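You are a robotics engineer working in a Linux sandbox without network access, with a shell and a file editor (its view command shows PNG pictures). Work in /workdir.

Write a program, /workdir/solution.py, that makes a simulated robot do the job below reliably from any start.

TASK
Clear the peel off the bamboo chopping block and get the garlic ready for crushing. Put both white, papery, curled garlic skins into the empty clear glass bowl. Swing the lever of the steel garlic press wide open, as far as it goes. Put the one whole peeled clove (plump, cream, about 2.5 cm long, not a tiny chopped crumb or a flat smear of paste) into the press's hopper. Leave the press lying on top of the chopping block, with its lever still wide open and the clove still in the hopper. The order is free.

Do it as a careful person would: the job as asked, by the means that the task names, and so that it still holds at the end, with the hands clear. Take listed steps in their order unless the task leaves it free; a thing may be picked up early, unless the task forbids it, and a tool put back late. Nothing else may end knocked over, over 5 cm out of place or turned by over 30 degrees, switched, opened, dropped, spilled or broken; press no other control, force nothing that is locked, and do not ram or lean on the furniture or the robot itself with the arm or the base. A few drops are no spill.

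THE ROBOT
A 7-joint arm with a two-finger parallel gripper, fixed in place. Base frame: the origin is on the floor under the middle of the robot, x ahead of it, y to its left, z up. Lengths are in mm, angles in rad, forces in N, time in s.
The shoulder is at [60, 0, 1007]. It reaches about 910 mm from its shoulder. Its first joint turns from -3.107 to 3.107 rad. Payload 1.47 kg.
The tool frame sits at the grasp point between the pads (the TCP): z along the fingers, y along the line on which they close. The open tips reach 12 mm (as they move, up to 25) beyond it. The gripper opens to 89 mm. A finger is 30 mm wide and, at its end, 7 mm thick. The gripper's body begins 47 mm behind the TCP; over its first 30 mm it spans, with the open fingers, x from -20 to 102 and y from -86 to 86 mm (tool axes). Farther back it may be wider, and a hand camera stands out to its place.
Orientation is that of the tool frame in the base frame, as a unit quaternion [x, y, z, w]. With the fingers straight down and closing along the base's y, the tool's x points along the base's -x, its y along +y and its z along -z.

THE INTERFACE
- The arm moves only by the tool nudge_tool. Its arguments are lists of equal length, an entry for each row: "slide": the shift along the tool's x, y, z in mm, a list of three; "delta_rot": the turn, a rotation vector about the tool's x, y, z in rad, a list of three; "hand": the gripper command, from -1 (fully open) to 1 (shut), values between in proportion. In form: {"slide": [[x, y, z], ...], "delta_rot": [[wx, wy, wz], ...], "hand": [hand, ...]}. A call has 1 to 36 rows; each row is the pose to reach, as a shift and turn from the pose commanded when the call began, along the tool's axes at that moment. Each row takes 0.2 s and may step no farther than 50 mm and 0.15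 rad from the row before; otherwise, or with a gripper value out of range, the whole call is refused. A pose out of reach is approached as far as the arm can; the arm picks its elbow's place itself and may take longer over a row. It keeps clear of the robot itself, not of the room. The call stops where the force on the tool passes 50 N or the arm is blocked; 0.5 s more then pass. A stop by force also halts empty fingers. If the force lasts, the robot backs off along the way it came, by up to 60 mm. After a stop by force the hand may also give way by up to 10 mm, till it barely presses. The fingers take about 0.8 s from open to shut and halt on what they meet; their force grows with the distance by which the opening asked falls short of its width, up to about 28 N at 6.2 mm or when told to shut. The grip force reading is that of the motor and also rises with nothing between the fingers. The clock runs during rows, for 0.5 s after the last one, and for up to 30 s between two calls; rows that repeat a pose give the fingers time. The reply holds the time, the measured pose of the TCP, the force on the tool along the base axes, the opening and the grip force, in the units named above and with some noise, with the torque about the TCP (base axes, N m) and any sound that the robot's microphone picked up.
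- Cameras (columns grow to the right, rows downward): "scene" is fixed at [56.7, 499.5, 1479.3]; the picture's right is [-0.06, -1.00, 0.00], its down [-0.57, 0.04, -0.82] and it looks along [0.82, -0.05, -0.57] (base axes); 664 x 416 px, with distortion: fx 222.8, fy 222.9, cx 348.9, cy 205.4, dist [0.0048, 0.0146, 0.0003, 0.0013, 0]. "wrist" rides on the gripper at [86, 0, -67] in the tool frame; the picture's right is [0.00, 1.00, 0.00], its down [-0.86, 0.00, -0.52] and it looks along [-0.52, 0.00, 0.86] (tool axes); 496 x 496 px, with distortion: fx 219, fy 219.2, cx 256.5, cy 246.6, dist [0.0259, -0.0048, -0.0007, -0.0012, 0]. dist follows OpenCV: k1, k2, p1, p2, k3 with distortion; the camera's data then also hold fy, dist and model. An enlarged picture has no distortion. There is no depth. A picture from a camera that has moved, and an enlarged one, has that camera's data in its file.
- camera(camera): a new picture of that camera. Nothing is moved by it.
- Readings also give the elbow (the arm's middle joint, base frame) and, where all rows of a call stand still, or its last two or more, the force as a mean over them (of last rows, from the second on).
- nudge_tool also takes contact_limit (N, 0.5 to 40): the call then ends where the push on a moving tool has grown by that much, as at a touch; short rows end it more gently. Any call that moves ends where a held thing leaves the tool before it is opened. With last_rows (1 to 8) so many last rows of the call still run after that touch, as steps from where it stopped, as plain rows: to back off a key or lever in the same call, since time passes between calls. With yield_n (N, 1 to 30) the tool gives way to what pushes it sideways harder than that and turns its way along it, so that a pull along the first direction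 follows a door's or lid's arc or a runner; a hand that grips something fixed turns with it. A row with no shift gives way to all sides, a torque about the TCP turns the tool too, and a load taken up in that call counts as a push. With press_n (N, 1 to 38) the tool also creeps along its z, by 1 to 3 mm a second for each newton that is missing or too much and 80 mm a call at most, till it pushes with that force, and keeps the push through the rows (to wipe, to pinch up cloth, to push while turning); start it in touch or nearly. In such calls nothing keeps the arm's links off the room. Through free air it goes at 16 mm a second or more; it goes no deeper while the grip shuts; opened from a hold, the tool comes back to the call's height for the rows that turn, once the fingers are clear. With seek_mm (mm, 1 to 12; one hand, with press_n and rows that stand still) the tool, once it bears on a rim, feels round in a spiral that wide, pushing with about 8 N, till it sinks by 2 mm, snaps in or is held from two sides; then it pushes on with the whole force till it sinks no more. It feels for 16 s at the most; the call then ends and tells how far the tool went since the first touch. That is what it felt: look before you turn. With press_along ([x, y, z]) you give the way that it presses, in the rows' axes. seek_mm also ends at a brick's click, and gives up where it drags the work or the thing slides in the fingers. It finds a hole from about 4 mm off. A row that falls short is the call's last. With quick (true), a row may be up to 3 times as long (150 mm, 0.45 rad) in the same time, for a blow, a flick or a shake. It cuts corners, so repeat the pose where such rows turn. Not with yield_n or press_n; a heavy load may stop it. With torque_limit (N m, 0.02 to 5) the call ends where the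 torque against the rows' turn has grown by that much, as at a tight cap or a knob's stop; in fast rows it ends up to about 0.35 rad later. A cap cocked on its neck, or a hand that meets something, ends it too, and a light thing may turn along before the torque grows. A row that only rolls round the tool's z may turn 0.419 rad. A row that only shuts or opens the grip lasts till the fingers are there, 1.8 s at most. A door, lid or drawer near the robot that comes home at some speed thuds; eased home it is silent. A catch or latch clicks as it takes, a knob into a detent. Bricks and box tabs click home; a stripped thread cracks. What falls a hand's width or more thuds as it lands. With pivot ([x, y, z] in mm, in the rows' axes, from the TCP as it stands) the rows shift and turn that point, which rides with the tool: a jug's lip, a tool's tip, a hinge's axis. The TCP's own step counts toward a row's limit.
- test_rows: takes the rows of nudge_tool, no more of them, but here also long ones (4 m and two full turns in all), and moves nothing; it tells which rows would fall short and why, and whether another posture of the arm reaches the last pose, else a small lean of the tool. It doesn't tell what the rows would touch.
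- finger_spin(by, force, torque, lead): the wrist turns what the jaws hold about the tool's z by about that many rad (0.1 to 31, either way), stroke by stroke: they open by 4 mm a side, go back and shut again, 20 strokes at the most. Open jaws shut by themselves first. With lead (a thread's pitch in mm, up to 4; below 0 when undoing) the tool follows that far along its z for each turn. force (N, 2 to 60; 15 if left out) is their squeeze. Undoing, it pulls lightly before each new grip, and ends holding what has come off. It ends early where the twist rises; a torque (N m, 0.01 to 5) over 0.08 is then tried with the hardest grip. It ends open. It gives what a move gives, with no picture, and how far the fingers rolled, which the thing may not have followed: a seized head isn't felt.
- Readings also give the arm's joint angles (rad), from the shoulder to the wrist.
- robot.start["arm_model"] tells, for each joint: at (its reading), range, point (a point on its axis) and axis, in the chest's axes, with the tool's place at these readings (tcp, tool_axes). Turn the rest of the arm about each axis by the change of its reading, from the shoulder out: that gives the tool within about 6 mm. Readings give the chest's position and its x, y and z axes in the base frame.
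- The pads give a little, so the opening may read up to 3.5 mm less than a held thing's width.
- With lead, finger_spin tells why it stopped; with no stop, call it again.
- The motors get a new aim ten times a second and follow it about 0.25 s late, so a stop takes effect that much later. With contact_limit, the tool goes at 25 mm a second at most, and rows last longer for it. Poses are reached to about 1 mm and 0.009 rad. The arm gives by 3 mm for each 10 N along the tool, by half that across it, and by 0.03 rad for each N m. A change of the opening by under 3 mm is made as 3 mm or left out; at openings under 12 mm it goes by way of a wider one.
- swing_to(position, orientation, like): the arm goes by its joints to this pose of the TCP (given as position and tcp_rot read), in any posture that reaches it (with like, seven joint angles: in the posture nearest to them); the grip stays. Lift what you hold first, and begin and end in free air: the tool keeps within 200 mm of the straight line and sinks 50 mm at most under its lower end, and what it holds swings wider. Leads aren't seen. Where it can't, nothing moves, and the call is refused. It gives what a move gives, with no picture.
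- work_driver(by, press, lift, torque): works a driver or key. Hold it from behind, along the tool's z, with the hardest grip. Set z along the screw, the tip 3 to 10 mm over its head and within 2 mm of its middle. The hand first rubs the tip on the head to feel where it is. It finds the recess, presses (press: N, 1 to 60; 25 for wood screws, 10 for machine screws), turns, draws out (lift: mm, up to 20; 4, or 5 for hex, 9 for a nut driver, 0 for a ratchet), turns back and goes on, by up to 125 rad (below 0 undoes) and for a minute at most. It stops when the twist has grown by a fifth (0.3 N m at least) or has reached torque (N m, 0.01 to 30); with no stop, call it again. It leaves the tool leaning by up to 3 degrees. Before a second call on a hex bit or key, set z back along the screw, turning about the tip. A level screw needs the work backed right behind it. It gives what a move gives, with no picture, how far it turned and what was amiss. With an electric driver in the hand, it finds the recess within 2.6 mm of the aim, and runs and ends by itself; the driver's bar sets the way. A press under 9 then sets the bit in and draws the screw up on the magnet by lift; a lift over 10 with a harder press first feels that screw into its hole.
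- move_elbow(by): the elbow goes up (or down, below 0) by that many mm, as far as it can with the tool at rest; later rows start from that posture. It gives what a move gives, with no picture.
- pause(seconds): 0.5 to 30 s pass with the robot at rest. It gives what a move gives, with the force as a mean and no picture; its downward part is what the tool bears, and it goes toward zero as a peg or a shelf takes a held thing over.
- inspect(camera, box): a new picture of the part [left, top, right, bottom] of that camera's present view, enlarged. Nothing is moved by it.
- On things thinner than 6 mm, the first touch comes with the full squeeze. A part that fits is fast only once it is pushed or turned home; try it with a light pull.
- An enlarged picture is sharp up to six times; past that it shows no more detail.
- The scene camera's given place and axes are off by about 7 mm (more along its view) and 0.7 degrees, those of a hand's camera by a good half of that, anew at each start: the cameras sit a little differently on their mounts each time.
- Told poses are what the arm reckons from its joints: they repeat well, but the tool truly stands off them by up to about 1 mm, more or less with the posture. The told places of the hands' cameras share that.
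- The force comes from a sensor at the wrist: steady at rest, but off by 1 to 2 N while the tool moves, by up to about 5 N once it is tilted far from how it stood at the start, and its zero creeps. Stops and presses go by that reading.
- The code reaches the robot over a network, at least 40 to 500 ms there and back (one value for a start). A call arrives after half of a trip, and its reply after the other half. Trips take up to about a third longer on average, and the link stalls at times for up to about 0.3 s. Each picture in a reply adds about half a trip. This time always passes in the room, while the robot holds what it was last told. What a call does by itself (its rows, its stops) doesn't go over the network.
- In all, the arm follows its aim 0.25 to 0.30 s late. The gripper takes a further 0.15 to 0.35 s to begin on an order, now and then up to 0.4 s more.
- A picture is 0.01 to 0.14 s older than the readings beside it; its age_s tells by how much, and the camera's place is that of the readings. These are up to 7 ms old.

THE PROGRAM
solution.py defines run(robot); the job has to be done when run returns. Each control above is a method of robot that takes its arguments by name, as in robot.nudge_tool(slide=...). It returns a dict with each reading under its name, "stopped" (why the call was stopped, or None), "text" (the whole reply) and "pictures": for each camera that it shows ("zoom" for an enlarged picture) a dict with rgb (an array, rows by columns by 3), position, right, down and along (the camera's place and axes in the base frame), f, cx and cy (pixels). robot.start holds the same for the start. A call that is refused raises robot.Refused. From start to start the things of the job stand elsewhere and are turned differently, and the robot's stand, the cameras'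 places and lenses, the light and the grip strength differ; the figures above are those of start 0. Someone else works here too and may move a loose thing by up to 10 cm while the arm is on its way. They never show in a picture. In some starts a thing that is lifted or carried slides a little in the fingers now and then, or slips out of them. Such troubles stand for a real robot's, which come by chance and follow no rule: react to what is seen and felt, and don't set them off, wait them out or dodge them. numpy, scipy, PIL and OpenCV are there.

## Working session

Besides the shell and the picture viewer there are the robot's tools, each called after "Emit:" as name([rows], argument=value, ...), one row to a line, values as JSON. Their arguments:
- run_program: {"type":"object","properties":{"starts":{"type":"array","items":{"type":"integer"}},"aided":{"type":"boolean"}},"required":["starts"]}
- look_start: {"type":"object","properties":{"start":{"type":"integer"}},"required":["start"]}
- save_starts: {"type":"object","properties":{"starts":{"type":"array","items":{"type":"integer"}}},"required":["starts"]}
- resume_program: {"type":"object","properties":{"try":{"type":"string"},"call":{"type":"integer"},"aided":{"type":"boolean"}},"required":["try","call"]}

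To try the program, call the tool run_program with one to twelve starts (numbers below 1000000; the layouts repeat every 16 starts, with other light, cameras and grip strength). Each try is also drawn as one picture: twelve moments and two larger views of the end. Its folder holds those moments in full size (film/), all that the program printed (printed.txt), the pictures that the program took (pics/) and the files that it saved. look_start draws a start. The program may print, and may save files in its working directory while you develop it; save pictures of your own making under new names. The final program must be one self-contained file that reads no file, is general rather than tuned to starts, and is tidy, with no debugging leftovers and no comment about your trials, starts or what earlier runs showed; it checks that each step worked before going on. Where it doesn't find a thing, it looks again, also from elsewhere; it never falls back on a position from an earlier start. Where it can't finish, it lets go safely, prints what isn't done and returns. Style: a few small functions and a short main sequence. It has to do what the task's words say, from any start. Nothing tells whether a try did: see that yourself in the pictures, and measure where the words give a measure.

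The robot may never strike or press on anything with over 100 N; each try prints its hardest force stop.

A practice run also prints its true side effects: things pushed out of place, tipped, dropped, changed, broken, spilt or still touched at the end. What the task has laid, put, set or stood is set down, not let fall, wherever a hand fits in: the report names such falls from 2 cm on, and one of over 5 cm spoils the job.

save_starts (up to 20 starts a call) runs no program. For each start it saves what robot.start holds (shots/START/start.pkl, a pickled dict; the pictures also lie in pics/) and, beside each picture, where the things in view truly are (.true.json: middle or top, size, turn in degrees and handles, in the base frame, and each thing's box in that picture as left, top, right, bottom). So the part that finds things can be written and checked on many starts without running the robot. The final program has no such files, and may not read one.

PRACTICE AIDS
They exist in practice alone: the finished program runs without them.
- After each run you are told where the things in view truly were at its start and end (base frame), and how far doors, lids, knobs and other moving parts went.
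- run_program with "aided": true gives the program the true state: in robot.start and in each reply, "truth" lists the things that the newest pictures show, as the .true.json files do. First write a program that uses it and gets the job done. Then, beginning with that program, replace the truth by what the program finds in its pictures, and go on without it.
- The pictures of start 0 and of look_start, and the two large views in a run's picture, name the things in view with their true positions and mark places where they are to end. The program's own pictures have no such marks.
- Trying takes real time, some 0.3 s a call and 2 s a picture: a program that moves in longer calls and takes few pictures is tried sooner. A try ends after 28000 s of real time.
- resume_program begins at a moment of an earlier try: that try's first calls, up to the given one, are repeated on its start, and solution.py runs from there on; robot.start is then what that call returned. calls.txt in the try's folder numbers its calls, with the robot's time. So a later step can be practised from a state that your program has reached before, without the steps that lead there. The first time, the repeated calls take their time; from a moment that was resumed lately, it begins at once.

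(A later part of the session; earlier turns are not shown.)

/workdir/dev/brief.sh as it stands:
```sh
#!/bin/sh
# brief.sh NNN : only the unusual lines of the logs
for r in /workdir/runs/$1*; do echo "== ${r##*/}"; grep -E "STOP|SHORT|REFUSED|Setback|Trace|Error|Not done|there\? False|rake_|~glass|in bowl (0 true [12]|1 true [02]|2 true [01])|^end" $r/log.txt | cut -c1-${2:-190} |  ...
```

Emit:
run_program(starts=[23,25,26,27,28,29,30,31,32,40], aided=true)

```text
start 23: the program ran to its end; ended at 286 s after 146 calls; force stops 0; side effects: none; picture: runs/021_start23/film.png
truly, at the start (base frame, mm): garlic skin middle [637.0, 218.0, 929.0], turned 59.0 degrees; glass scraps bowl middle [597.0, -72.0, 913.0], turned -62.0 degrees; garlic skin middle [559.0, 306.0, 931.0], turned -125.0 degrees; garlic press lever middle [445.0, -243.0, 916.0], turned to -0.0 degrees (shut 0.0, open 140.0); peeled garlic clove middle [518.0, 274.0, 930.0], turned -90.0 degrees; garlic press hopper top [390.0, -261.0, 885.0], turned 18.0 degrees; garlic press middle [450.0, -242.0, 901.0], turned 18.0 degrees; chopping block top top [518.0, 274.0, 923.0], turned -90.0 degrees
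truly, at the end (base frame, mm): garlic skin middle [618.0, -74.0, 891.0], turned 6.0 degrees; glass scraps bowl middle [597.0, -72.0, 913.0], turned -62.0 degrees; garlic skin middle [584.0, -71.0, 893.0], turned -179.0 degrees; garlic press lever middle [429.0, 61.0, 1012.0], turned to 140.0 degrees (shut 0.0, open 140.0); peeled garlic clove middle [441.0, 149.0, 935.0], turned -102.0 degrees; garlic press hopper top [439.0, 149.0, 927.0], turned 84.0 degrees; garlic press middle [446.0, 211.0, 944.0], turned 84.0 degrees; chopping block top top [518.0, 274.0, 923.0], turned -90.0 degrees; crumb of garlic middle [378.0, 193.0, 925.0], turned -90.0 degrees; crumb of garlic middle [402.0, 168.0, 925.0], turned -90.0 degrees; garlic paste middle [372.0, 213.0, 925.0]; garlic paste middle [389.0, 252.0, 925.0]; garlic paste middle [360.0, 281.0, 924.0]; crumb of garlic middle [416.0, 298.0, 926.0], turned -90.0 degrees; crumb of garlic middle [404.0, 314.0, 925.0], turned -90.0 degrees; crumb of garlic middle [416.0, 333.0, 927.0], turned -90.0 degrees
truly, parts that move: garlic press lever turns from 0 (shut) to 140 (open) degrees: -0 at the start, -0 to 140 on the way, 140 at the end; top utensil unit drawer slides from 0 (shut) to 475 (open) mm: 0 at the start, 0 to 0 on the way, 0 at the end
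Done: both skins in the bowl, the press on the block, the lever wide open, the clove in the hopper.
end 281s, 31 pictures, elbow (1117.2, 194.9) q [1.2 1.  1.4 2.4 0.6 2.3 2.3] swings 22 90s

start 25: the program ran to its end; ended at 250 s after 148 calls; force stops 0; side effects: none; picture: runs/021_start25/film.png
truly, at the start (base frame, mm): garlic skin middle [460.0, -26.0, 929.0], turned 38.0 degrees; glass scraps bowl middle [620.0, -150.0, 913.0], turned -90.0 degrees; garlic skin middle [628.0, 242.0, 931.0], turned -142.0 degrees; garlic press lever middle [476.0, -215.0, 916.0], turned to -0.0 degrees (shut 0.0, open 140.0); peeled garlic clove middle [517.0, 174.0, 930.0], turned -90.0 degrees; garlic press hopper top [499.0, -162.0, 885.0], turned -113.0 degrees; garlic press middle [474.0, -220.0, 901.0], turned -113.0 degrees; chopping block top top [518.0, 174.0, 923.0], turned -90.0 degrees; crumb of garlic middle [378.0, 93.0, 925.0], turned -90.0 degrees; garlic paste middle [372.0, 113.0, 925.0]; garlic paste middle [389.0, 152.0, 925.0]; garlic paste middle [360.0, 181.0, 924.0]
truly, at the end (base frame, mm): garlic skin middle [641.0, -153.0, 892.0], turned 9.0 degrees; glass scraps bowl middle [620.0, -150.0, 913.0], turned -90.0 degrees; garlic skin middle [608.0, -147.0, 893.0], turned 174.0 degrees; garlic press lever middle [445.0, 383.0, 1012.0], turned to 140.0 degrees (shut 0.0, open 140.0); peeled garlic clove middle [501.0, 319.0, 933.0], turned 26.0 degrees; garlic press hopper top [501.0, 315.0, 927.0], turned -50.0 degrees; garlic press middle [542.0, 266.0, 944.0], turned -50.0 degrees; chopping block top top [518.0, 174.0, 923.0], turned -90.0 degrees; crumb of garlic middle [416.0, 233.0, 927.0], turned -90.0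 degrees; crumb of garlic middle [404.0, 214.0, 925.0], turned -90.0 degrees; crumb of garlic middle [416.0, 198.0, 926.0], turned -90.0 degrees; garlic paste middle [360.0, 181.0, 924.0]; garlic paste middle [389.0, 152.0, 925.0]; garlic paste middle [372.0, 113.0, 925.0]; crumb of garlic middle [402.0, 68.0, 925.0], turned -90.0 degrees; bamboo chopping block middle [518.0, 174.0, 901.0], turned -90.0 degrees
truly, parts that move: garlic press lever turns from 0 (shut) to 140 (open) degrees: -0 at the start, -0 to 140 on the way, 140 at the end; hob power key slides from 0 (shut) to 2 (open) mm: -0 at the start, -0 to -0 on the way, -0 at the end; minus key slides from 0 (shut) to 2 (open) mm: -0 at the start, -0 to -0 on the way, -0 at the end; plus key slides from 0 (shut) to 2 (open) mm: -0 at the start, -0 to -0 on the way, -0 at the end; front right zone key slides from 0 (shut) to 2 (open) mm: -0 at the start, -0 to -0 on the way, -0 at the end; back right zone key slides from 0 (shut) to 2 (open) mm: -0 at the start, -0 to -0 on the way, -0 at the end
Done: both skins in the bowl, the press on the block, the lever wide open, the clove in the hopper.
end 246s, 31 pictures, elbow (1100.1, 341.2) q [1.4 1.1 0.5 2.4 1.3 2.3 2.1] swings 22 78s

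start 26: the program ran to its end; ended at 262 s after 147 calls; force stops 0; side effects: none; picture: runs/021_start26/film.png
truly, at the start (base frame, mm): garlic skin middle [495.0, 187.0, 929.0], turned 110.0 degrees; glass scraps bowl middle [559.0, -265.0, 913.0], turned 165.0 degrees; garlic skin middle [618.0, 182.0, 931.0], turned 145.0 degrees; garlic press lever middle [376.0, -197.0, 916.0], turned to -0.0 degrees (shut 0.0, open 140.0); peeled garlic clove middle [467.0, 124.0, 930.0], turned -90.0 degrees; garlic press hopper top [419.0, -158.0, 885.0], turned -138.0 degrees; garlic press middle [372.0, -200.0, 901.0], turned -138.0 degrees; chopping block top top [468.0, 124.0, 923.0], turned -90.0 degrees; crumb of garlic middle [351.0, 18.0, 925.0], turned -90.0 degrees; crumb of garlic middle [328.0, 43.0, 925.0], turned -90.0 degrees; garlic paste middle [322.0, 63.0, 925.0]; garlic paste middle [339.0, 102.0, 925.0]; bamboo chopping block middle [468.0, 124.0, 901.0], turned -90.0 degrees; garlic paste middle [310.0, 131.0, 924.0]; crumb of garlic middle [366.0, 148.0, 926.0], turned -90.0 degrees; crumb of garlic middle [354.0, 164.0, 925.0], turned -90.0 degrees
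truly, at the end (base frame, mm): garlic skin middle [576.0, -272.0, 892.0], turned -6.0 degrees; glass scraps bowl middle [559.0, -265.0, 913.0], turned 165.0 degrees; garlic skin middle [549.0, -260.0, 893.0], turned 160.0 degrees; garlic press lever middle [301.0, 309.0, 1012.0], turned to 140.0 degrees (shut 0.0, open 140.0); peeled garlic clove middle [383.0, 267.0, 933.0], turned -1.0 degrees; garlic press hopper top [381.0, 271.0, 927.0], turned -26.0 degrees; garlic press middle [438.0, 244.0, 944.0], turned -26.0 degrees; chopping block top top [468.0, 124.0, 923.0], turned -90.0 degrees; garlic paste middle [310.0, 131.0, 924.0]; crumb of garlic middle [354.0, 164.0, 925.0], turned -90.0 degrees; crumb of garlic middle [365.0, 183.0, 927.0], turned -90.0 degrees; crumb of garlic middle [366.0, 148.0, 926.0], turned -90.0 degrees; garlic paste middle [339.0, 102.0, 925.0]; garlic paste middle [322.0, 63.0, 925.0]; crumb of garlic middle [328.0, 43.0, 925.0], turned -90.0 degrees; crumb of garlic middle [351.0, 18.0, 925.0], turned -90.0 degrees
truly, parts that move: garlic press lever turns from 0 (shut) to 140 (open) degrees: -0 at the start, -0 to 140 on the way, 140 at the end; hob power key slides from 0 (shut) to 2 (open) mm: -0 at the start, -0 to -0 on the way, -0 at the end; top utensil unit drawer slides from 0 (shut) to 475 (open) mm: 0 at the start, 0 to 0 on the way, 0 at the end; minus key slides from 0 (shut) to 2 (open) mm: -0 at the start, -0 to -0 on the way, -0 at the end
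Done: both skins in the bowl, the press on the block, the lever wide open, the clove in the hopper.
end 258s, 31 pictures, elbow (1122.9, 333.9) q [1.  1.3 2.3 2.5 1.  2.2 2.3] swings 22 84s

start 27: the program ran to its end; ended at 283 s after 160 calls; force stops 0; side effects: none; picture: runs/021_start27/film.png
truly, at the start (base frame, mm): garlic skin middle [563.0, 246.0, 929.0], turned 161.0 degrees; glass scraps bowl middle [652.0, -240.0, 913.0], turned -124.0 degrees; garlic skin middle [479.0, 128.0, 931.0], turned -49.0 degrees; garlic press lever middle [461.0, -351.0, 916.0], turned to -0.0 degrees (shut 0.0, open 140.0); peeled garlic clove middle [567.0, 174.0, 930.0], turned -90.0 degrees; garlic press hopper top [474.0, -295.0, 885.0], turned -103.0 degrees; garlic press middle [460.0, -356.0, 901.0], turned -103.0 degrees; chopping block top top [568.0, 174.0, 923.0], turned -90.0 degrees
truly, at the end (base frame, mm): garlic skin middle [668.0, -247.0, 891.0], turned 164.0 degrees; glass scraps bowl middle [652.0, -240.0, 913.0], turned -124.0 degrees; garlic skin middle [637.0, -234.0, 893.0], turned -13.0 degrees; garlic press lever middle [466.0, -26.0, 1012.0], turned to 140.0 degrees (shut 0.0, open 140.0); peeled garlic clove middle [489.0, 63.0, 933.0], turned -66.0 degrees; garlic press hopper top [483.0, 61.0, 927.0], turned 79.0 degrees; garlic press middle [494.0, 123.0, 944.0], turned 79.0 degrees; chopping block top top [568.0, 174.0, 923.0], turned -90.0 degrees; crumb of garlic middle [428.0, 93.0, 925.0], turned -90.0 degrees; garlic paste middle [422.0, 113.0, 925.0]; crumb of garlic middle [452.0, 68.0, 925.0], turned -90.0 degrees; garlic paste middle [439.0, 151.0, 925.0]; garlic paste middle [410.0, 181.0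, 924.0]; crumb of garlic middle [466.0, 198.0, 926.0], turned -90.0 degrees; crumb of garlic middle [454.0, 214.0, 925.0], turned -90.0 degrees; crumb of garlic middle [466.0, 233.0, 927.0], turned -90.0 degrees
truly, parts that move: garlic press lever turns from 0 (shut) to 140 (open) degrees: -0 at the start, -0 to 140 on the way, 140 at the end; dial turns from 0 (shut) to 355 (open) degrees: 0 at the start, 0 to 0 on the way, 0 at the end; top utensil unit drawer slides from 0 (shut) to 475 (open) mm: 0 at the start, 0 to 0 on the way, 0 at the end
Setback: what was carried slipped out.
Done: both skins in the bowl, the press on the block, the lever wide open, the clove in the hopper.
end 280s, 33 pictures, elbow (1110.0, 232.9) q [1.1 1.1 1.6 2.4 0.6 2.2 2.3] swings 25 98s

start 28: the program ran to its end; ended at 248 s after 147 calls; force stops 0; side effects: none; picture: runs/021_start28/film.png
truly, at the start (base frame, mm): garlic skin middle [628.0, -33.0, 929.0], turned 144.0 degrees; glass scraps bowl middle [709.0, -230.0, 913.0], turned -114.0 degrees; garlic skin middle [578.0, -1.0, 931.0], turned -89.0 degrees; garlic press lever middle [497.0, -294.0, 916.0], turned to -0.0 degrees (shut 0.0, open 140.0); peeled garlic clove middle [617.0, 174.0, 930.0], turned -90.0 degrees; garlic press hopper top [474.0, -347.0, 885.0], turned 67.0 degrees; garlic press middle [499.0, -289.0, 901.0], turned 67.0 degrees; chopping block top top [618.0, 174.0, 923.0], turned -90.0 degrees; garlic paste middle [472.0, 113.0, 925.0]; garlic paste middle [489.0, 151.0, 925.0]; garlic paste middle [460.0, 181.0, 924.0]; crumb of garlic middle [516.0, 198.0, 926.0], turned -90.0 degrees; crumb of garlic middle [504.0, 214.0, 925.0], turned -90.0 degrees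; crumb of garlic middle [515.0, 233.0, 927.0], turned -90.0 degrees; bamboo chopping block middle [618.0, 174.0, 901.0], turned -90.0 degrees
truly, at the end (base frame, mm): garlic skin middle [721.0, -232.0, 891.0], turned 172.0 degrees; glass scraps bowl middle [709.0, -230.0, 913.0], turned -114.0 degrees; garlic skin middle [696.0, -225.0, 893.0], turned 167.0 degrees; garlic press lever middle [571.0, -29.0, 1012.0], turned to 140.0 degrees (shut 0.0, open 140.0); peeled garlic clove middle [561.0, 62.0, 935.0], turned -43.0 degrees; garlic press hopper top [564.0, 59.0, 927.0], turned 94.0 degrees; garlic press middle [560.0, 122.0, 944.0], turned 94.0 degrees; chopping block top top [618.0, 174.0, 923.0], turned -90.0 degrees; crumb of garlic middle [478.0, 93.0, 925.0], turned -90.0 degrees; garlic paste middle [472.0, 113.0, 925.0]; crumb of garlic middle [502.0, 68.0, 925.0], turned -90.0 degrees; garlic paste middle [489.0, 151.0, 925.0]; garlic paste middle [460.0, 181.0, 924.0]; crumb of garlic middle [516.0, 198.0, 926.0], turned -90.0 degrees; crumb of garlic middle [504.0, 214.0, 925.0], turned -90.0 degrees; crumb of garlic middle [515.0, 233.0, 927.0], turned -90.0 degrees
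truly, parts that move: garlic press lever turns from 0 (shut) to 140 (open) degrees: -0 at the start, -0 to 140 on the way, 140 at the end; top utensil unit drawer slides from 0 (shut) to 475 (open) mm: 0 at the start, 0 to 0 on the way, 0 at the end; second utensil unit drawer slides from 0 (shut) to 475 (open) mm: 0 at the start, 0 to 0 on the way, 0 at the end
Done: both skins in the bowl, the press on the block, the lever wide open, the clove in the hopper.
end 244s, 31 pictures, elbow (1119.9, 319.1) q [1.  1.  0.4 2.3 1.4 2.4 2.2] swings 23 84s

start 29: the program ran to its end; ended at 242 s after 148 calls; force stops 0; side effects: none; picture: runs/021_start29/film.png
truly, at the start (base frame, mm): garlic skin middle [579.0, 380.0, 929.0], turned 29.0 degrees; glass scraps bowl middle [557.0, -56.0, 913.0], turned 93.0 degrees; garlic skin middle [518.0, 100.0, 931.0], turned -33.0 degrees; garlic press lever middle [560.0, -265.0, 917.0], turned to -0.0 degrees (shut 0.0, open 140.0); peeled garlic clove middle [518.0, 274.0, 930.0], turned -90.0 degrees; garlic press hopper top [513.0, -297.0, 885.0], turned 34.0 degrees; garlic press middle [565.0, -262.0, 901.0], turned 34.0 degrees; chopping block top top [518.0, 274.0, 923.0], turned -90.0 degrees
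truly, at the end (base frame, mm): garlic skin middle [575.0, -54.0, 891.0], turned 25.0 degrees; glass scraps bowl middle [557.0, -56.0, 913.0], turned 93.0 degrees; garlic skin middle [539.0, -55.0, 893.0], turned 0.0 degrees; garlic press lever middle [344.0, 484.0, 1012.0], turned to 140.0 degrees (shut 0.0, open 140.0); peeled garlic clove middle [421.0, 430.0, 933.0], turned 27.0 degrees; garlic press hopper top [415.0, 431.0, 927.0], turned -36.0 degrees; garlic press middle [466.0, 394.0, 944.0], turned -36.0 degrees; chopping block top top [518.0, 274.0, 923.0], turned -90.0 degrees; garlic paste middle [360.0, 281.0, 924.0]; crumb of garlic middle [404.0, 314.0, 925.0], turned -90.0 degrees; crumb of garlic middle [416.0, 333.0, 927.0], turned -90.0 degrees; crumb of garlic middle [416.0, 298.0, 926.0], turned -90.0 degrees; garlic paste middle [389.0, 252.0, 925.0]; garlic paste middle [372.0, 213.0, 925.0]; crumb of garlic middle [378.0, 193.0, 925.0], turned -90.0 degrees; crumb of garlic middle [402.0, 168.0, 925.0], turned -90.0 degrees
truly, parts that move: garlic press lever turns from 0 (shut) to 140 (open) degrees: -0 at the start, -0 to 140 on the way, 140 at the end; dial turns from 0 (shut) to 355 (open) degrees: 0 at the start, 0 to 0 on the way, 0 at the end; top utensil unit drawer slides from 0 (shut) to 475 (open) mm: 0 at the start, 0 to 0 on the way, 0 at the end; second utensil unit drawer slides from 0 (shut) to 475 (open) mm: 0 at the start, 0 to 0 on the way, 0 at the end; hob power key slides from 0 (shut) to 2 (open) mm: -0 at the start, -0 to -0 on the way, -0 at the end; minus key slides from 0 (shut) to 2 (open) mm: -0 at the start, -0 to -0 on the way, -0 at the end
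Done: both skins in the bowl, the press on the block, the lever wide open, the clove in the hopper.
end 238s, 31 pictures, elbow (1105.2, 339.0) q [1.6 1.1 0.8 2.3 1.4 2.2 2.1] swings 23 80s

start 30: the program ran to its end; ended at 245 s after 147 calls; force stops 0; side effects: none; picture: runs/021_start30/film.png
truly, at the start (base frame, mm): garlic skin middle [474.0, -37.0, 929.0], turned -147.0 degrees; glass scraps bowl middle [577.0, -188.0, 913.0], turned -88.0 degrees; garlic skin middle [623.0, 151.0, 931.0], turned 0.0 degrees; garlic press lever middle [496.0, -374.0, 917.0], turned to -0.0 degrees (shut 0.0, open 140.0); peeled garlic clove middle [517.0, 124.0, 930.0], turned -90.0 degrees; garlic press hopper top [457.0, -417.0, 885.0], turned 48.0 degrees; garlic press middle [499.0, -370.0, 901.0], turned 48.0 degrees; chopping block top top [518.0, 124.0, 923.0], turned -90.0 degrees; crumb of garlic middle [378.0, 43.0, 925.0], turned -90.0 degrees; garlic paste middle [372.0, 63.0, 925.0]; garlic paste middle [389.0, 102.0, 925.0]; garlic paste middle [360.0, 131.0, 924.0]; crumb of garlic middle [416.0, 148.0, 926.0], turned -90.0 degrees; crumb of garlic middle [404.0, 164.0, 925.0], turned -90.0 degrees
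truly, at the end (base frame, mm): garlic skin middle [587.0, -191.0, 891.0], turned 172.0 degrees; glass scraps bowl middle [577.0, -188.0, 913.0], turned -88.0 degrees; garlic skin middle [557.0, -182.0, 893.0], turned -13.0 degrees; garlic press lever middle [470.0, 337.0, 1012.0], turned to 140.0 degrees (shut 0.0, open 140.0); peeled garlic clove middle [522.0, 266.0, 933.0], turned -49.0 degrees; garlic press hopper top [519.0, 264.0, 927.0], turned -56.0 degrees; garlic press middle [555.0, 212.0, 944.0], turned -56.0 degrees; chopping block top top [518.0, 124.0, 923.0], turned -90.0 degrees; crumb of garlic middle [416.0, 183.0, 927.0], turned -90.0 degrees; crumb of garlic middle [404.0, 164.0, 925.0], turned -90.0 degrees; crumb of garlic middle [416.0, 148.0, 926.0], turned -90.0 degrees; garlic paste middle [360.0, 131.0, 924.0]; garlic paste middle [389.0, 102.0, 925.0]; garlic paste middle [372.0, 63.0, 925.0]; bamboo chopping block middle [518.0, 124.0, 901.0], turned -90.0 degrees; crumb of garlic middle [401.0, 18.0, 925.0], turned -90.0 degrees
truly, parts that move: garlic press lever turns from 0 (shut) to 140 (open) degrees: -0 at the start, -0 to 140 on the way, 140 at the end; dial turns from 0 (shut) to 355 (open) degrees: 0 at the start, 0 to 0 on the way, 0 at the end; second utensil unit drawer slides from 0 (shut) to 475 (open) mm: 0 at the start, 0 to 0 on the way, 0 at the end; hob power key slides from 0 (shut) to 2 (open) mm: -0 at the start, -0 to -0 on the way, -0 at the end; minus key slides from 0 (shut) to 2 (open) mm: -0 at the start, -0 to -0 on the way, -0 at the end; plus key slides from 0 (shut) to 2 (open) mm: -0 at the start, -0 to -0 on the way, -0 at the end; front right zone key slides from 0 (shut) to 2 (open) mm: -0 at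 the start, -0 to -0 on the way, -0 at the end; back right zone key slides from 0 (shut) to 2 (open) mm: -0 at the start, -0 to -0 on the way, -0 at the end
Done: both skins in the bowl, the press on the block, the lever wide open, the clove in the hopper.
end 242s, 31 pictures, elbow (1108.9, 332.1) q [1.3 1.1 0.6 2.4 1.3 2.3 2.2] swings 23 83s

start 31: the program ran to its end; ended at 275 s after 148 calls; force stops 0; side effects: none; picture: runs/021_start31/film.png
truly, at the start (base frame, mm): garlic skin middle [524.0, 351.0, 929.0], turned 130.0 degrees; glass scraps bowl middle [584.0, -68.0, 913.0], turned 94.0 degrees; garlic skin middle [603.0, 240.0, 931.0], turned -80.0 degrees; garlic press lever middle [463.0, -58.0, 916.0], turned to -0.0 degrees (shut 0.0, open 140.0); peeled garlic clove middle [518.0, 274.0, 930.0], turned -90.0 degrees; garlic press hopper top [459.0, -1.0, 885.0], turned -86.0 degrees; garlic press middle [463.0, -64.0, 901.0], turned -86.0 degrees; chopping block top top [518.0, 274.0, 923.0], turned -90.0 degrees; crumb of garlic middle [378.0, 193.0, 925.0], turned -90.0 degrees; garlic paste middle [372.0, 213.0, 925.0]; garlic paste middle [389.0, 252.0, 925.0]; garlic paste middle [360.0, 281.0, 924.0]
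truly, at the end (base frame, mm): garlic skin middle [605.0, -70.0, 891.0], turned 11.0 degrees; glass scraps bowl middle [584.0, -68.0, 913.0], turned 94.0 degrees; garlic skin middle [571.0, -67.0, 893.0], turned -180.0 degrees; garlic press lever middle [430.0, 55.0, 1012.0], turned to 140.0 degrees (shut 0.0, open 140.0); peeled garlic clove middle [440.0, 146.0, 935.0], turned -105.0 degrees; garlic press hopper top [440.0, 142.0, 927.0], turned 84.0 degrees; garlic press middle [447.0, 205.0, 944.0], turned 84.0 degrees; chopping block top top [518.0, 274.0, 923.0], turned -90.0 degrees; crumb of garlic middle [402.0, 168.0, 925.0], turned -90.0 degrees; crumb of garlic middle [378.0, 193.0, 925.0], turned -90.0 degrees; garlic paste middle [372.0, 213.0, 925.0]; garlic paste middle [389.0, 252.0, 925.0]; garlic paste middle [360.0, 281.0, 924.0]; crumb of garlic middle [416.0, 298.0, 926.0], turned -90.0 degrees; crumb of garlic middle [404.0, 314.0, 925.0], turned -90.0 degrees; crumb of garlic middle [416.0, 333.0, 927.0], turned -90.0 degrees
truly, parts that move: garlic press lever turns from 0 (shut) to 140 (open) degrees: -0 at the start, -0 to 140 on the way, 140 at the end
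Done: both skins in the bowl, the press on the block, the lever wide open, the clove in the hopper.
end 271s, 31 pictures, elbow (1114.0, 196.0) q [1.2 1.1 1.4 2.4 0.6 2.3 2.3] swings 23 94s

start 32: the program ran to its end; ended at 303 s after 165 calls; force stops 0; side effects: none; picture: runs/021_start32/film.png
truly, at the start (base frame, mm): garlic skin middle [738.0, 218.0, 929.0], turned 116.0 degrees; glass scraps bowl middle [709.0, -84.0, 913.0], turned -90.0 degrees; garlic skin middle [574.0, 294.0, 931.0], turned 179.0 degrees; garlic press lever middle [563.0, -265.0, 916.0], turned to -0.0 degrees (shut 0.0, open 140.0); peeled garlic clove middle [618.0, 274.0, 930.0], turned -90.0 degrees; garlic press hopper top [613.0, -237.0, 884.0], turned -151.0 degrees; garlic press middle [558.0, -268.0, 901.0], turned -151.0 degrees; chopping block top top [618.0, 274.0, 923.0], turned -90.0 degrees; garlic paste middle [472.0, 213.0, 925.0]; garlic paste middle [460.0, 281.0, 924.0]; garlic paste middle [489.0, 251.0, 925.0]; crumb of garlic middle [516.0, 298.0, 926.0], turned -90.0 degrees; crumb of garlic middle [515.0, 333.0, 927.0], turned -90.0 degrees
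truly, at the end (base frame, mm): garlic skin middle [731.0, -84.0, 892.0], turned 15.0 degrees; glass scraps bowl middle [709.0, -84.0, 913.0], turned -90.0 degrees; garlic skin middle [697.0, -81.0, 893.0], turned -180.0 degrees; garlic press lever middle [461.0, 347.0, 1012.0], turned to 140.0 degrees (shut 0.0, open 140.0); peeled garlic clove middle [515.0, 276.0, 933.0], turned -49.0 degrees; garlic press hopper top [510.0, 274.0, 928.0], turned -55.0 degrees; garlic press middle [547.0, 222.0, 944.0], turned -55.0 degrees; chopping block top top [618.0, 274.0, 923.0], turned -90.0 degrees; garlic paste middle [472.0, 213.0, 925.0]; crumb of garlic middle [478.0, 193.0, 925.0], turned -90.0 degrees; crumb of garlic middle [502.0, 168.0, 925.0], turned -90.0 degrees; garlic paste middle [489.0, 251.0, 925.0]; garlic paste middle [460.0, 281.0, 924.0]; crumb of garlic middle [520.0, 300.0, 926.0], turned -88.0 degrees; crumb of garlic middle [516.0, 333.0, 927.0], turned -90.0 degrees; bamboo chopping block middle [618.0, 274.0, 901.0], turned -90.0 degrees
truly, parts that move: garlic press lever turns from 0 (shut) to 140 (open) degrees: -0 at the start, -0 to 140 on the way, 140 at the end; top utensil unit drawer slides from 0 (shut) to 475 (open) mm: 0 at the start, 0 to 0 on the way, 0 at the end; dial turns from 0 (shut) to 355 (open) degrees: 0 at the start, 0 to 0 on the way, 0 at the end; second utensil unit drawer slides from 0 (shut) to 475 (open) mm: 0 at the start, 0 to 0 on the way, 0 at the end; hob power key slides from 0 (shut) to 2 (open) mm: -0 at the start, -0 to -0 on the way, -0 at the end; minus key slides from 0 (shut) to 2 (open) mm: -0 at the start, -0 to -0 on the way, -0 at the end
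Done: both skins in the bowl, the press on the block, the lever wide open, the clove in the hopper.
end 298s, 36 pictures, elbow (1110.0, 332.9) q [1.3 1.  0.5 2.3 1.3 2.3 2.2] swings 27 104s

start 40: the program ran to its end; ended at 336 s after 167 calls; force stops 0; side effects: none; picture: runs/021_start40/film.png
truly, at the start (base frame, mm): garlic skin middle [742.0, 164.0, 929.0], turned 16.0 degrees; glass scraps bowl middle [770.0, -50.0, 913.0], turned -90.0 degrees; garlic skin middle [754.0, 128.0, 931.0], turned 110.0 degrees; garlic press lever middle [600.0, -207.0, 916.0], turned to -0.0 degrees (shut 0.0, open 140.0); peeled garlic clove middle [668.0, 274.0, 930.0], turned -90.0 degrees; garlic press hopper top [600.0, -149.0, 885.0], turned -90.0 degrees; garlic press middle [600.0, -212.0, 901.0], turned -90.0 degrees; chopping block top top [668.0, 274.0, 923.0], turned -90.0 degrees
truly, at the end (base frame, mm): garlic skin middle [791.0, -48.0, 891.0], turned 11.0 degrees; glass scraps bowl middle [770.0, -50.0, 913.0], turned -90.0 degrees; garlic skin middle [757.0, -50.0, 893.0], turned -174.0 degrees; garlic press lever middle [627.0, 26.0, 1012.0], turned to 140.0 degrees (shut 0.0, open 140.0); peeled garlic clove middle [612.0, 120.0, 934.0], turned 2.0 degrees; garlic press hopper top [612.0, 113.0, 927.0], turned 100.0 degrees; garlic press middle [601.0, 176.0, 944.0], turned 100.0 degrees; chopping block top top [668.0, 274.0, 923.0], turned -90.0 degrees; crumb of garlic middle [552.0, 168.0, 925.0], turned -90.0 degrees; crumb of garlic middle [528.0, 193.0, 925.0], turned -90.0 degrees; garlic paste middle [522.0, 213.0, 925.0]; garlic paste middle [539.0, 251.0, 925.0]; garlic paste middle [510.0, 281.0, 924.0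]; crumb of garlic middle [566.0, 298.0, 926.0], turned -90.0 degrees; crumb of garlic middle [554.0, 314.0, 925.0], turned -90.0 degrees; crumb of garlic middle [566.0, 333.0, 927.0], turned -90.0 degrees
truly, parts that move: garlic press lever turns from 0 (shut) to 140 (open) degrees: -0 at the start, -0 to 140 on the way, 140 at the end
Done: both skins in the bowl, the press on the block, the lever wide open, the clove in the hopper.
end 331s, 36 pictures, elbow (1104.1, 219.1) q [1.1 1.1 0.6 2.2 1.3 2.2 2. ] swings 27 112s
```

```bash
cd /workdir; dev/brief.sh 021 130 | grep -v -E "^end|REFUSED"
```

```text
== 021_start23
== 021_start25
== 021_start26
== 021_start27
      STOP row 5: the held thing left the tool; the commande [ 473. -301.  965.] 0.0 22.4
Setback: what was carried slipped out.
== 021_start28
== 021_start29
== 021_start30
== 021_start31
== 021_start32
[63s #37] rake_closer
== 021_start40
[71s #37] rake_closer
```

```bash
cd /workdir && cat build.sh && wc -l dev/main.py && sed -n 1,330p dev/main.py
```

```text
#!/bin/sh
cd /workdir; cat dev/main.py dev/debug.py $1 > solution.py; python3 -c "exec(open('solution.py').read())"
911 dev/main.py
"""Puts the garlic skins into the glass bowl, lays the press open on the chopping block and loads the clove.

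Lengths are in mm, angles in rad. A pose of the hand is [x, y, z of the finger tips, yaw, lean along x, lean along y].
A place of a thing is [x, y, z of what it stands on, heading]; the press's origin is under its hinge.
"""
from contextlib import suppress
from types import SimpleNamespace

import cv2
import numpy as np
from scipy import ndimage
from scipy.optimize import least_squares
from scipy.spatial.transform import Rotation

UP = np.array([0.0, 0.0, 1.0])
FULL_OPEN, PINCH_OPEN, TIP_LENGTH = 89.0, 33.0, 25.0
WRIST_BACK, WRIST_SIDE, ARM_REACH = 272.0, 76.0, 644.0
CAMERA_FROM_TIPS, CAMERA_TILT = np.array([86.0, 0.0, -92.0]), 0.54
SURVEY = [((370, -220, 320), np.pi, -CAMERA_TILT), ((370, 220, 320), np.pi, -CAMERA_TILT),
          ((440, 30, 270), np.pi / 2, 0.0), ((440, -30, 270), 3 * np.pi / 2, 0.0)]
SURVEY_SHIFTS = [(0, 0, 0), (60, -130, 30), (60, 130, 30)]
WORK_MIDDLE, WORK_HALF = (550, 0), (330, 600)

BLOCK_HALF, BLOCK_HEIGHT = np.array([175.0, 225.0]), 43.0
BOWL_RADIUS, BOWL_HEIGHT, BOWL_FLOOR = 70.0, 65.0, 5.0
HINGE, HOPPER, PRESS_GRIP = np.array([0, 0, 35.5]), np.array([25.0, 0, 29]), np.array([31.0, 0, 6])
PRESS_LENGTH, LEVER_GRIP, LEVER_SLANT, WIDE_OPEN = 181.0, 125.0, np.radians(67), np.radians(140)
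# Length, width, and yellowness and olive tint against the wood, each with its spread.
LOOKS = {"skin": ((33, 19, -0.23, -0.12), (5, 3.5, 0.035, 0.025)),
         "clove": ((26, 18.5, -0.07, 0.02), (3, 2, 0.03, 0.025))}


class Setback(Exception):
    """A step did not work out; the hand lets go, and the step begins again with a new look."""


def expect(condition, complaint):
    if not condition:
        raise Setback(complaint)


# ---------------------------------------------------------------- geometry

def heading(angle):
    return np.stack([np.cos(angle), np.sin(angle), np.zeros_like(angle)], -1)


def wrap(angle, period=2 * np.pi):
    return (angle + period / 2) % period - period / 2


def apart(a, b):
    """Distance seen from above."""
    return np.linalg.norm(a[..., :2] - b[..., :2], axis=-1)


def off_line(point, start, end):
    """Distance from a line segment, seen from above."""
    start, way = start[..., :2], end[..., :2] - start[..., :2]
    share = np.clip(np.sum((point[..., :2] - start) * way, -1) / (np.sum(way ** 2, -1) + 1e-9), 0, 1)
    return apart(start + share[..., None] * way, point)


def placed(points, place):
    """Points of a thing in the base frame, for one place or for many."""
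    points, place = np.asarray(points, float), np.asarray(place, float)
    place = place.reshape(place.shape[:-1] + (1,) * (points.ndim - 1) + (4,))
    flat = (points[..., 0] + 1j * points[..., 1]) * np.exp(1j * place[..., 3])
    return np.stack([flat.real, flat.imag, points[..., 2] + 0 * flat.real], -1) + place[..., :3]


def relative(points, place):
    """Points of the base frame in the axes of a thing."""
    return placed(points - place[:3], [0, 0, 0, -place[3]])


def grid(middle, half, step):
    x, y = np.meshgrid(*(np.arange(-h, h + step / 2, step) for h in np.broadcast_to(half, 2)))
    return np.stack([x, y, 0 * x], -1) + middle[:3]


def pose_at(tips, yaw, pitch=0.0):
    return np.r_[tips, yaw, pitch * heading(yaw)[:2]]


def tool_axes(pose):
    return (Rotation.from_rotvec([pose[5], -pose[4], 0]) * Rotation.from_euler("ZY", [pose[3], np.pi])).as_matrix()


# ---------------------------------------------------------------- the hand's camera

class View:
    """A picture of the hand's camera; mount is the error of the camera's told place and axes."""

    def __init__(self, picture, tcp, axes, opening, mount):
        self.rgb, self.tcp, self.axes, self.opening = picture["rgb"], tcp, axes, opening
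        self.lens = np.array([[picture["f"], 0, picture["cx"]], [0, picture.get("fy", picture["f"]), picture["cy"]],
                              [0, 0, 1]])
        self.dist = np.array(picture.get("dist", np.zeros(5)), float)
        self.told = picture["position"], np.stack([picture[k] for k in ("right", "down", "along")], 1)
        r, g, b = np.log(cv2.GaussianBlur(self.rgb.astype(np.float32), (0, 0), 0.7) + 4).transpose(2, 0, 1)
        self.tones = np.dstack([(r + g + b) / 3, (r + g) / 2 - b, r - g])
        self.edges = edge_field(self.tones, 1.5)
        self.remount(mount)
        self.hide_hand()

    def remount(self, mount):
        position, frame = self.told
        self.position = position + frame @ mount[:3]
        self.frame = frame @ Rotation.from_rotvec(mount[3:]).as_matrix()

    def project(self, points):
        local = (points - self.position) @ self.frame
        x, y = np.moveaxis(np.clip(local[..., :2] / np.maximum(local[..., 2:], 1.0), -2.5, 2.5), -1, 0)
        k1, k2, p1, p2, _ = self.dist
        r2 = x * x + y * y
        radial = 1 + k1 * r2 + k2 * r2 * r2
        bent = np.stack([x * radial + 2 * p1 * x * y + p2 * (r2 + 2 * x * x),
                         y * radial + 2 * p2 * x * y + p1 * (r2 + 2 * y * y)], -1)
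        return bent * np.diag(self.lens)[:2] + self.lens[:2, 2]

    def sights(self, pixels):
        """Unit rays through pixels, in the camera's axes."""
        flat = cv2.undistortPoints(np.reshape(pixels, (-1, 1, 2)).astype(float), self.lens, self.dist)[:, 0]
        rays = np.c_[flat, np.ones(len(flat))]
        return rays / np.linalg.norm(rays, axis=1, keepdims=True)

    def sample(self, image, points):
        return cv2.remap(image, self.project(points).astype(np.float32), None, cv2.INTER_LINEAR)

    def hide(self, points):
        cv2.fillConvexPoly(self.free, cv2.convexHull(self.project(points).reshape(-1, 2).astype(np.int32)), 0)

    def hide_hand(self):
        self.free = np.ones(self.rgb.shape[:2], np.uint8)
        gap = self.opening / 2
        tip = np.sqrt(55 ** 2 - (gap - 9) ** 2) - 28
        boxes = [((-22, 24), (-95, 95), (-60, -42))]
        for side in (-1, 1):
            boxes += [((-18, 18), side * np.array([gap - 2, gap + 10]), (-30, tip)),
                      ((-18, 18), side * np.array([gap - 2, gap + 22]), (-45, tip - 18)),
                      ((-18, 20), side * np.array([gap - 12, gap + 44]), (-55, tip - 45))]
        for box in boxes:
            self.hide(np.stack(np.meshgrid(*box), -1) @ self.axes.T + self.tcp)


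def matched_sights(views):
    sift = cv2.SIFT_create(1500, contrastThreshold=0.008)
    found = [sift.detectAndCompute(cv2.cvtColor(v.rgb, cv2.COLOR_RGB2GRAY), v.free) for v in views]
    pairs = []
    for i, j in zip(*np.tril_indices(len(views), -1)):
        good = [a for a, b in cv2.BFMatcher().knnMatch(found[i][1], found[j][1], k=2) if a.distance < 0.8 * b.distance]
        if good:
            pairs.append((views[i], views[i].sights([found[i][0][m.queryIdx].pt for m in good]),
                          views[j], views[j].sights([found[j][0][m.trainIdx].pt for m in good])))
    return pairs


def cross_sights(pairs):
    """Where each pair of rays comes closest, and the angle by which they miss."""
    points, misses = [], []
    for first, a, second, b in pairs:
        a, b, base = a @ first.frame.T, b @ second.frame.T, second.position - first.position
        normal = np.cross(a, b)
        square = np.sum(normal ** 2, 1) + 1e-9
        far_a, far_b = (np.sum(np.cross(base, ray) * normal, 1) / square for ray in (b, a))
        points.append((first.position + far_a[:, None] * a + second.position + far_b[:, None] * b) / 2)
        misses.append(normal @ base / np.sqrt(square) / np.hypot(far_a, far_b))
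    return np.concatenate(points), np.concatenate(misses)


def calibrate(views):
    """The mount that makes the views agree, and the heights of the points that they share."""
    pairs, scale, error = matched_sights(views), np.repeat([3, 0.006], 3), np.zeros(6)

    def misses(guess, keep):
        for view in views:
            view.remount(guess * scale)
        return np.r_[cross_sights(pairs)[1][keep] / 0.0015, guess]

    for gate in (0.03, 0.008, 0.004):
        points, miss = cross_sights(pairs)
        keep = (np.abs(miss) < gate) & (np.abs(points[:, 2] - np.median(points[:, 2])) < 120)
        error = least_squares(misses, error, args=(keep,), loss="cauchy", f_scale=gate / 0.004).x
        misses(error, keep)
    return error * scale, cross_sights(pairs)[0][keep, 2]


def counter_height(heights):
    """The level with the most points on it and on a block's top above it."""
    levels = np.arange(heights.min(), heights.max(), 0.5)[:, None]
    votes = [np.exp(-((heights - levels - step) / 4) ** 2).sum(1) for step in (0, BLOCK_HEIGHT)]
    return levels[np.argmax(votes[0] * votes[1]), 0]


# ---------------------------------------------------------------- rigid things, found by their edges

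def wire(*lines, step, weight=1.0):
    """Strokes along lines and their mirror images, each as two ends of x, y, z and a weight (below 0: no edge)."""
    strokes = []
    for line in lines:
        for a, b in zip(line[:-1], line[1:]):
            stops = np.linspace([*a, weight], [*b, weight], max(2, round(np.linalg.norm(np.subtract(a, b)) / step) + 1))
            strokes += list(zip(stops[:-1], stops[1:]))
    return np.concatenate([strokes, np.multiply(strokes, [1, -1, 1, 1])])


def lever_wire(angle):
    """The sides of the lever's upper face, which is its back when shut and its belly when thrown over."""
    face = 41 if angle < np.pi / 2 else 29
    strokes = wire([(-4, 9.5, face), (PRESS_LENGTH, 9.5, face + 2)], step=6)
    strokes[..., :3] = (strokes[..., :3] - HINGE) @ Rotation.from_euler("y", angle).as_matrix() + HINGE
    return strokes


# A model is a list of parts, all of which have to show.
BLOCK = [wire(BLOCK_HALF[[0, 1, 1]] * [(1, 0, 0), (1, 1, 0), (-1, 1, 0), (-1, 0, 0)], step=12)]
BOWL = [wire((BOWL_RADIUS - 1) * heading(np.linspace(0, np.pi, 37)) + (BOWL_HEIGHT - 1) * UP, step=6)]
HOPPER_SIDES = wire([(7.5, 10, 29), (7.5, 15.5, 29), (42.5, 15.5, 29), (42.5, 10, 29)], [(-6, 15, 40), (6, 15, 40)], step=2.5)
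SHUT_PRESS = [HOPPER_SIDES,
              np.concatenate([lever_wire(0), wire([(5, 2, 41), (175, 2, 43)], step=6, weight=-0.7),
                              wire([(-40, 9.5, 41), (-14, 9.5, 41)], [(191, 9.5, 43), (217, 9.5, 43)], step=5, weight=-1)]),
              wire([(-4, 0, 41), (-4, 9, 41)], [(PRESS_LENGTH, 0, 43), (PRESS_LENGTH, 9, 43)], step=2.5)]
OPEN_PRESS = [HOPPER_SIDES,
              wire([(7.5, 0, 29), (7.5, 10, 29)], [(42.5, 0, 29), (42.5, 10, 29)], step=1.5),
              wire([(46, 9.5, 28), (105, 9.5, 15), (180, 9.5, 8.5)], step=8)]


def edge_field(tones, blur):
    """How clearly an edge runs through each pixel, as a vector that points along twice its direction."""
    down, across = np.gradient(cv2.GaussianBlur(tones[..., :2], (0, 0), 0.6), axis=(0, 1))
    slope = across + 1j * down
    field = -np.sum(slope ** 2, 2) / (np.sum(np.abs(slope) ** 2, 2) + 0.05 ** 2)
    return cv2.GaussianBlur(np.dstack([field.real, field.imag]), (0, 0), blur)


def stroke_vectors(ends, strokes):
    """The edge field that strokes with these ends would have."""
    way = ends[..., 1, :] - ends[..., 0, :]
    return heading(2 * np.arctan2(way[..., 1], way[..., 0]))[..., :2] * strokes[:, 0, 3:]


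def disc(radius):
    return cv2.getStructuringElement(cv2.MORPH_ELLIPSE, (2 * radius + 1,) * 2)


def sweep(views, model, middle, half, count=3, turns=np.arange(0, 2 * np.pi, 0.05), step=2.0):
    """The likeliest rough places of a model on the level of middle."""
    strokes = np.concatenate(model)
    reach = int(np.hypot(*strokes[..., :2].T).max() / step) + 2
    points = grid(middle[:3] + np.median(strokes[..., 2]) * UP, np.add(half, reach * step), step)
    seen = [cv2.erode(v.sample(v.free, points), disc(3))[..., None] for v in views]
    field = sum(edge_field(v.sample(v.tones, points), 0.7) * s for v, s in zip(views, seen)) / (sum(seen) + np.float32(0.5))
    scores = []
    for ends in placed(strokes, np.outer(turns, [0, 0, 0, 1])):
        stencil = np.zeros((2 * reach + 1, 2 * reach + 1, 2), np.float32)
        x, y, _ = np.round(ends.mean(1).T / step).astype(int) + reach
        np.add.at(stencil, (y, x), stroke_vectors(ends, strokes))
        scores.append(cv2.matchTemplate(field, stencil, cv2.TM_CCORR))
    best, turn, places = np.max(scores, 0), np.argmax(scores, 0), []
    for _ in range(count):
        y, x = np.unravel_index(best.argmax(), best.shape)
        places.append(np.r_[points[y + reach, x + reach, :2], middle[2], turns[turn[y, x]]])
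        cv2.circle(best, (int(x), int(y)), int(30 / step), 0, -1)
    return places


def agreement(views, model, places):
    """How well the views show the model at each of the places, from 0 to 1."""
    parts = []
    for strokes in model:
        total, count = 0.3, 1.0
        for view in views:
            ends = view.project(placed(strokes, places))
            pixels = ends.mean(-2).astype(np.float32)
            seen, edges = (cv2.remap(image, pixels, None, cv2.INTER_LINEAR) for image in (view.free, view.edges))
            total = total + np.sum(seen * np.sum(edges * stroke_vectors(ends, strokes), -1), 1)
            count = count + np.sum(seen * (strokes[:, 0, 3] > 0), 1)
        parts.append(np.clip(total / count, 0.02, 1))
    return np.exp(np.mean(np.log(parts), 0))


def settle(views, model, place):
    """The place near the given one at which the model agrees best, and its agreement."""
    steps = np.linspace(-1, 1, 9)
    steps = np.stack(np.meshgrid(steps, steps, 0, 1.5 * steps / np.concatenate(model).max()), -1).reshape(-1, 4)
    for span in (6, 3, 1):
        scores = agreement(views, model, place + span * steps)
        place = place + span * steps[scores.argmax()]
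    return SimpleNamespace(place=place, score=scores.max(), model=model)


# ---------------------------------------------------------------- bits of garlic, found by their outlines

def crispness(tones, seen):
    """How far the slopes of the colour stand out of the ground's grain."""
    tones = np.dstack([cv2.GaussianBlur(tones[..., k], (0, 0), blur) for k, blur in enumerate((0.8, 1.3, 1.3))])
    slopes = np.stack(np.gradient(tones - cv2.GaussianBlur(tones, (0, 0), 3), axis=(0, 1)), 2)
    plain = seen
    for _ in range(4):
        weights = np.linalg.inv(np.cov(slopes[plain][::7].reshape(-1, 3).T)).astype(np.float32)
        crisp = np.sqrt(np.sum(slopes @ weights * slopes, (2, 3)) / 6)
        plain = seen & (crisp < 2)
    return crisp * seen


def enclosed(edges):
    patches, _ = ndimage.label(cv2.morphologyEx(np.uint8(edges), cv2.MORPH_CLOSE, disc(3)) == 0)
    ground = (np.bincount(patches.ravel())[patches] > 4000) & (patches > 0)
    return cv2.dilate(cv2.erode(np.uint8(~ground), disc(11)), disc(8))


def describe(points, colours, sharpness):
    colour = np.median(colours, 0)
    alike = np.linalg.norm(colours - colour, axis=1)
    points = points[alike <= max(0.1, np.median(alike))]
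    spread, axes = np.linalg.eigh(np.cov(points[:, :2].T))
    size = 4 * np.sqrt(spread[::-1])
    looks = np.r_[size, colour[0], colour[0] - colour[1]]
    misfits = {kind: np.sum(((looks - usual) / leeway) ** 2) for kind, (usual, leeway) in LOOKS.items()}
    kind, score = min(misfits, key=misfits.get), sharpness * np.sqrt(len(points) / 1400)
    return SimpleNamespace(place=np.r_[points.mean(0), np.arctan2(axes[1, 1], axes[0, 1])], size=size, looks=looks, score=score,
                           kind=kind if misfits[kind] < 10 and score > 4 else "scrap", misfit=misfits[kind])


def find_bits(view, middle, half, wood):
    """The small things that lie on the level of middle, the clearest first."""
    points = grid(middle, half, 0.5)
    seen = cv2.erode(view.sample(view.free, points + 7 * UP), disc(6)) > 0
    if seen.mean() < 0.05:
```

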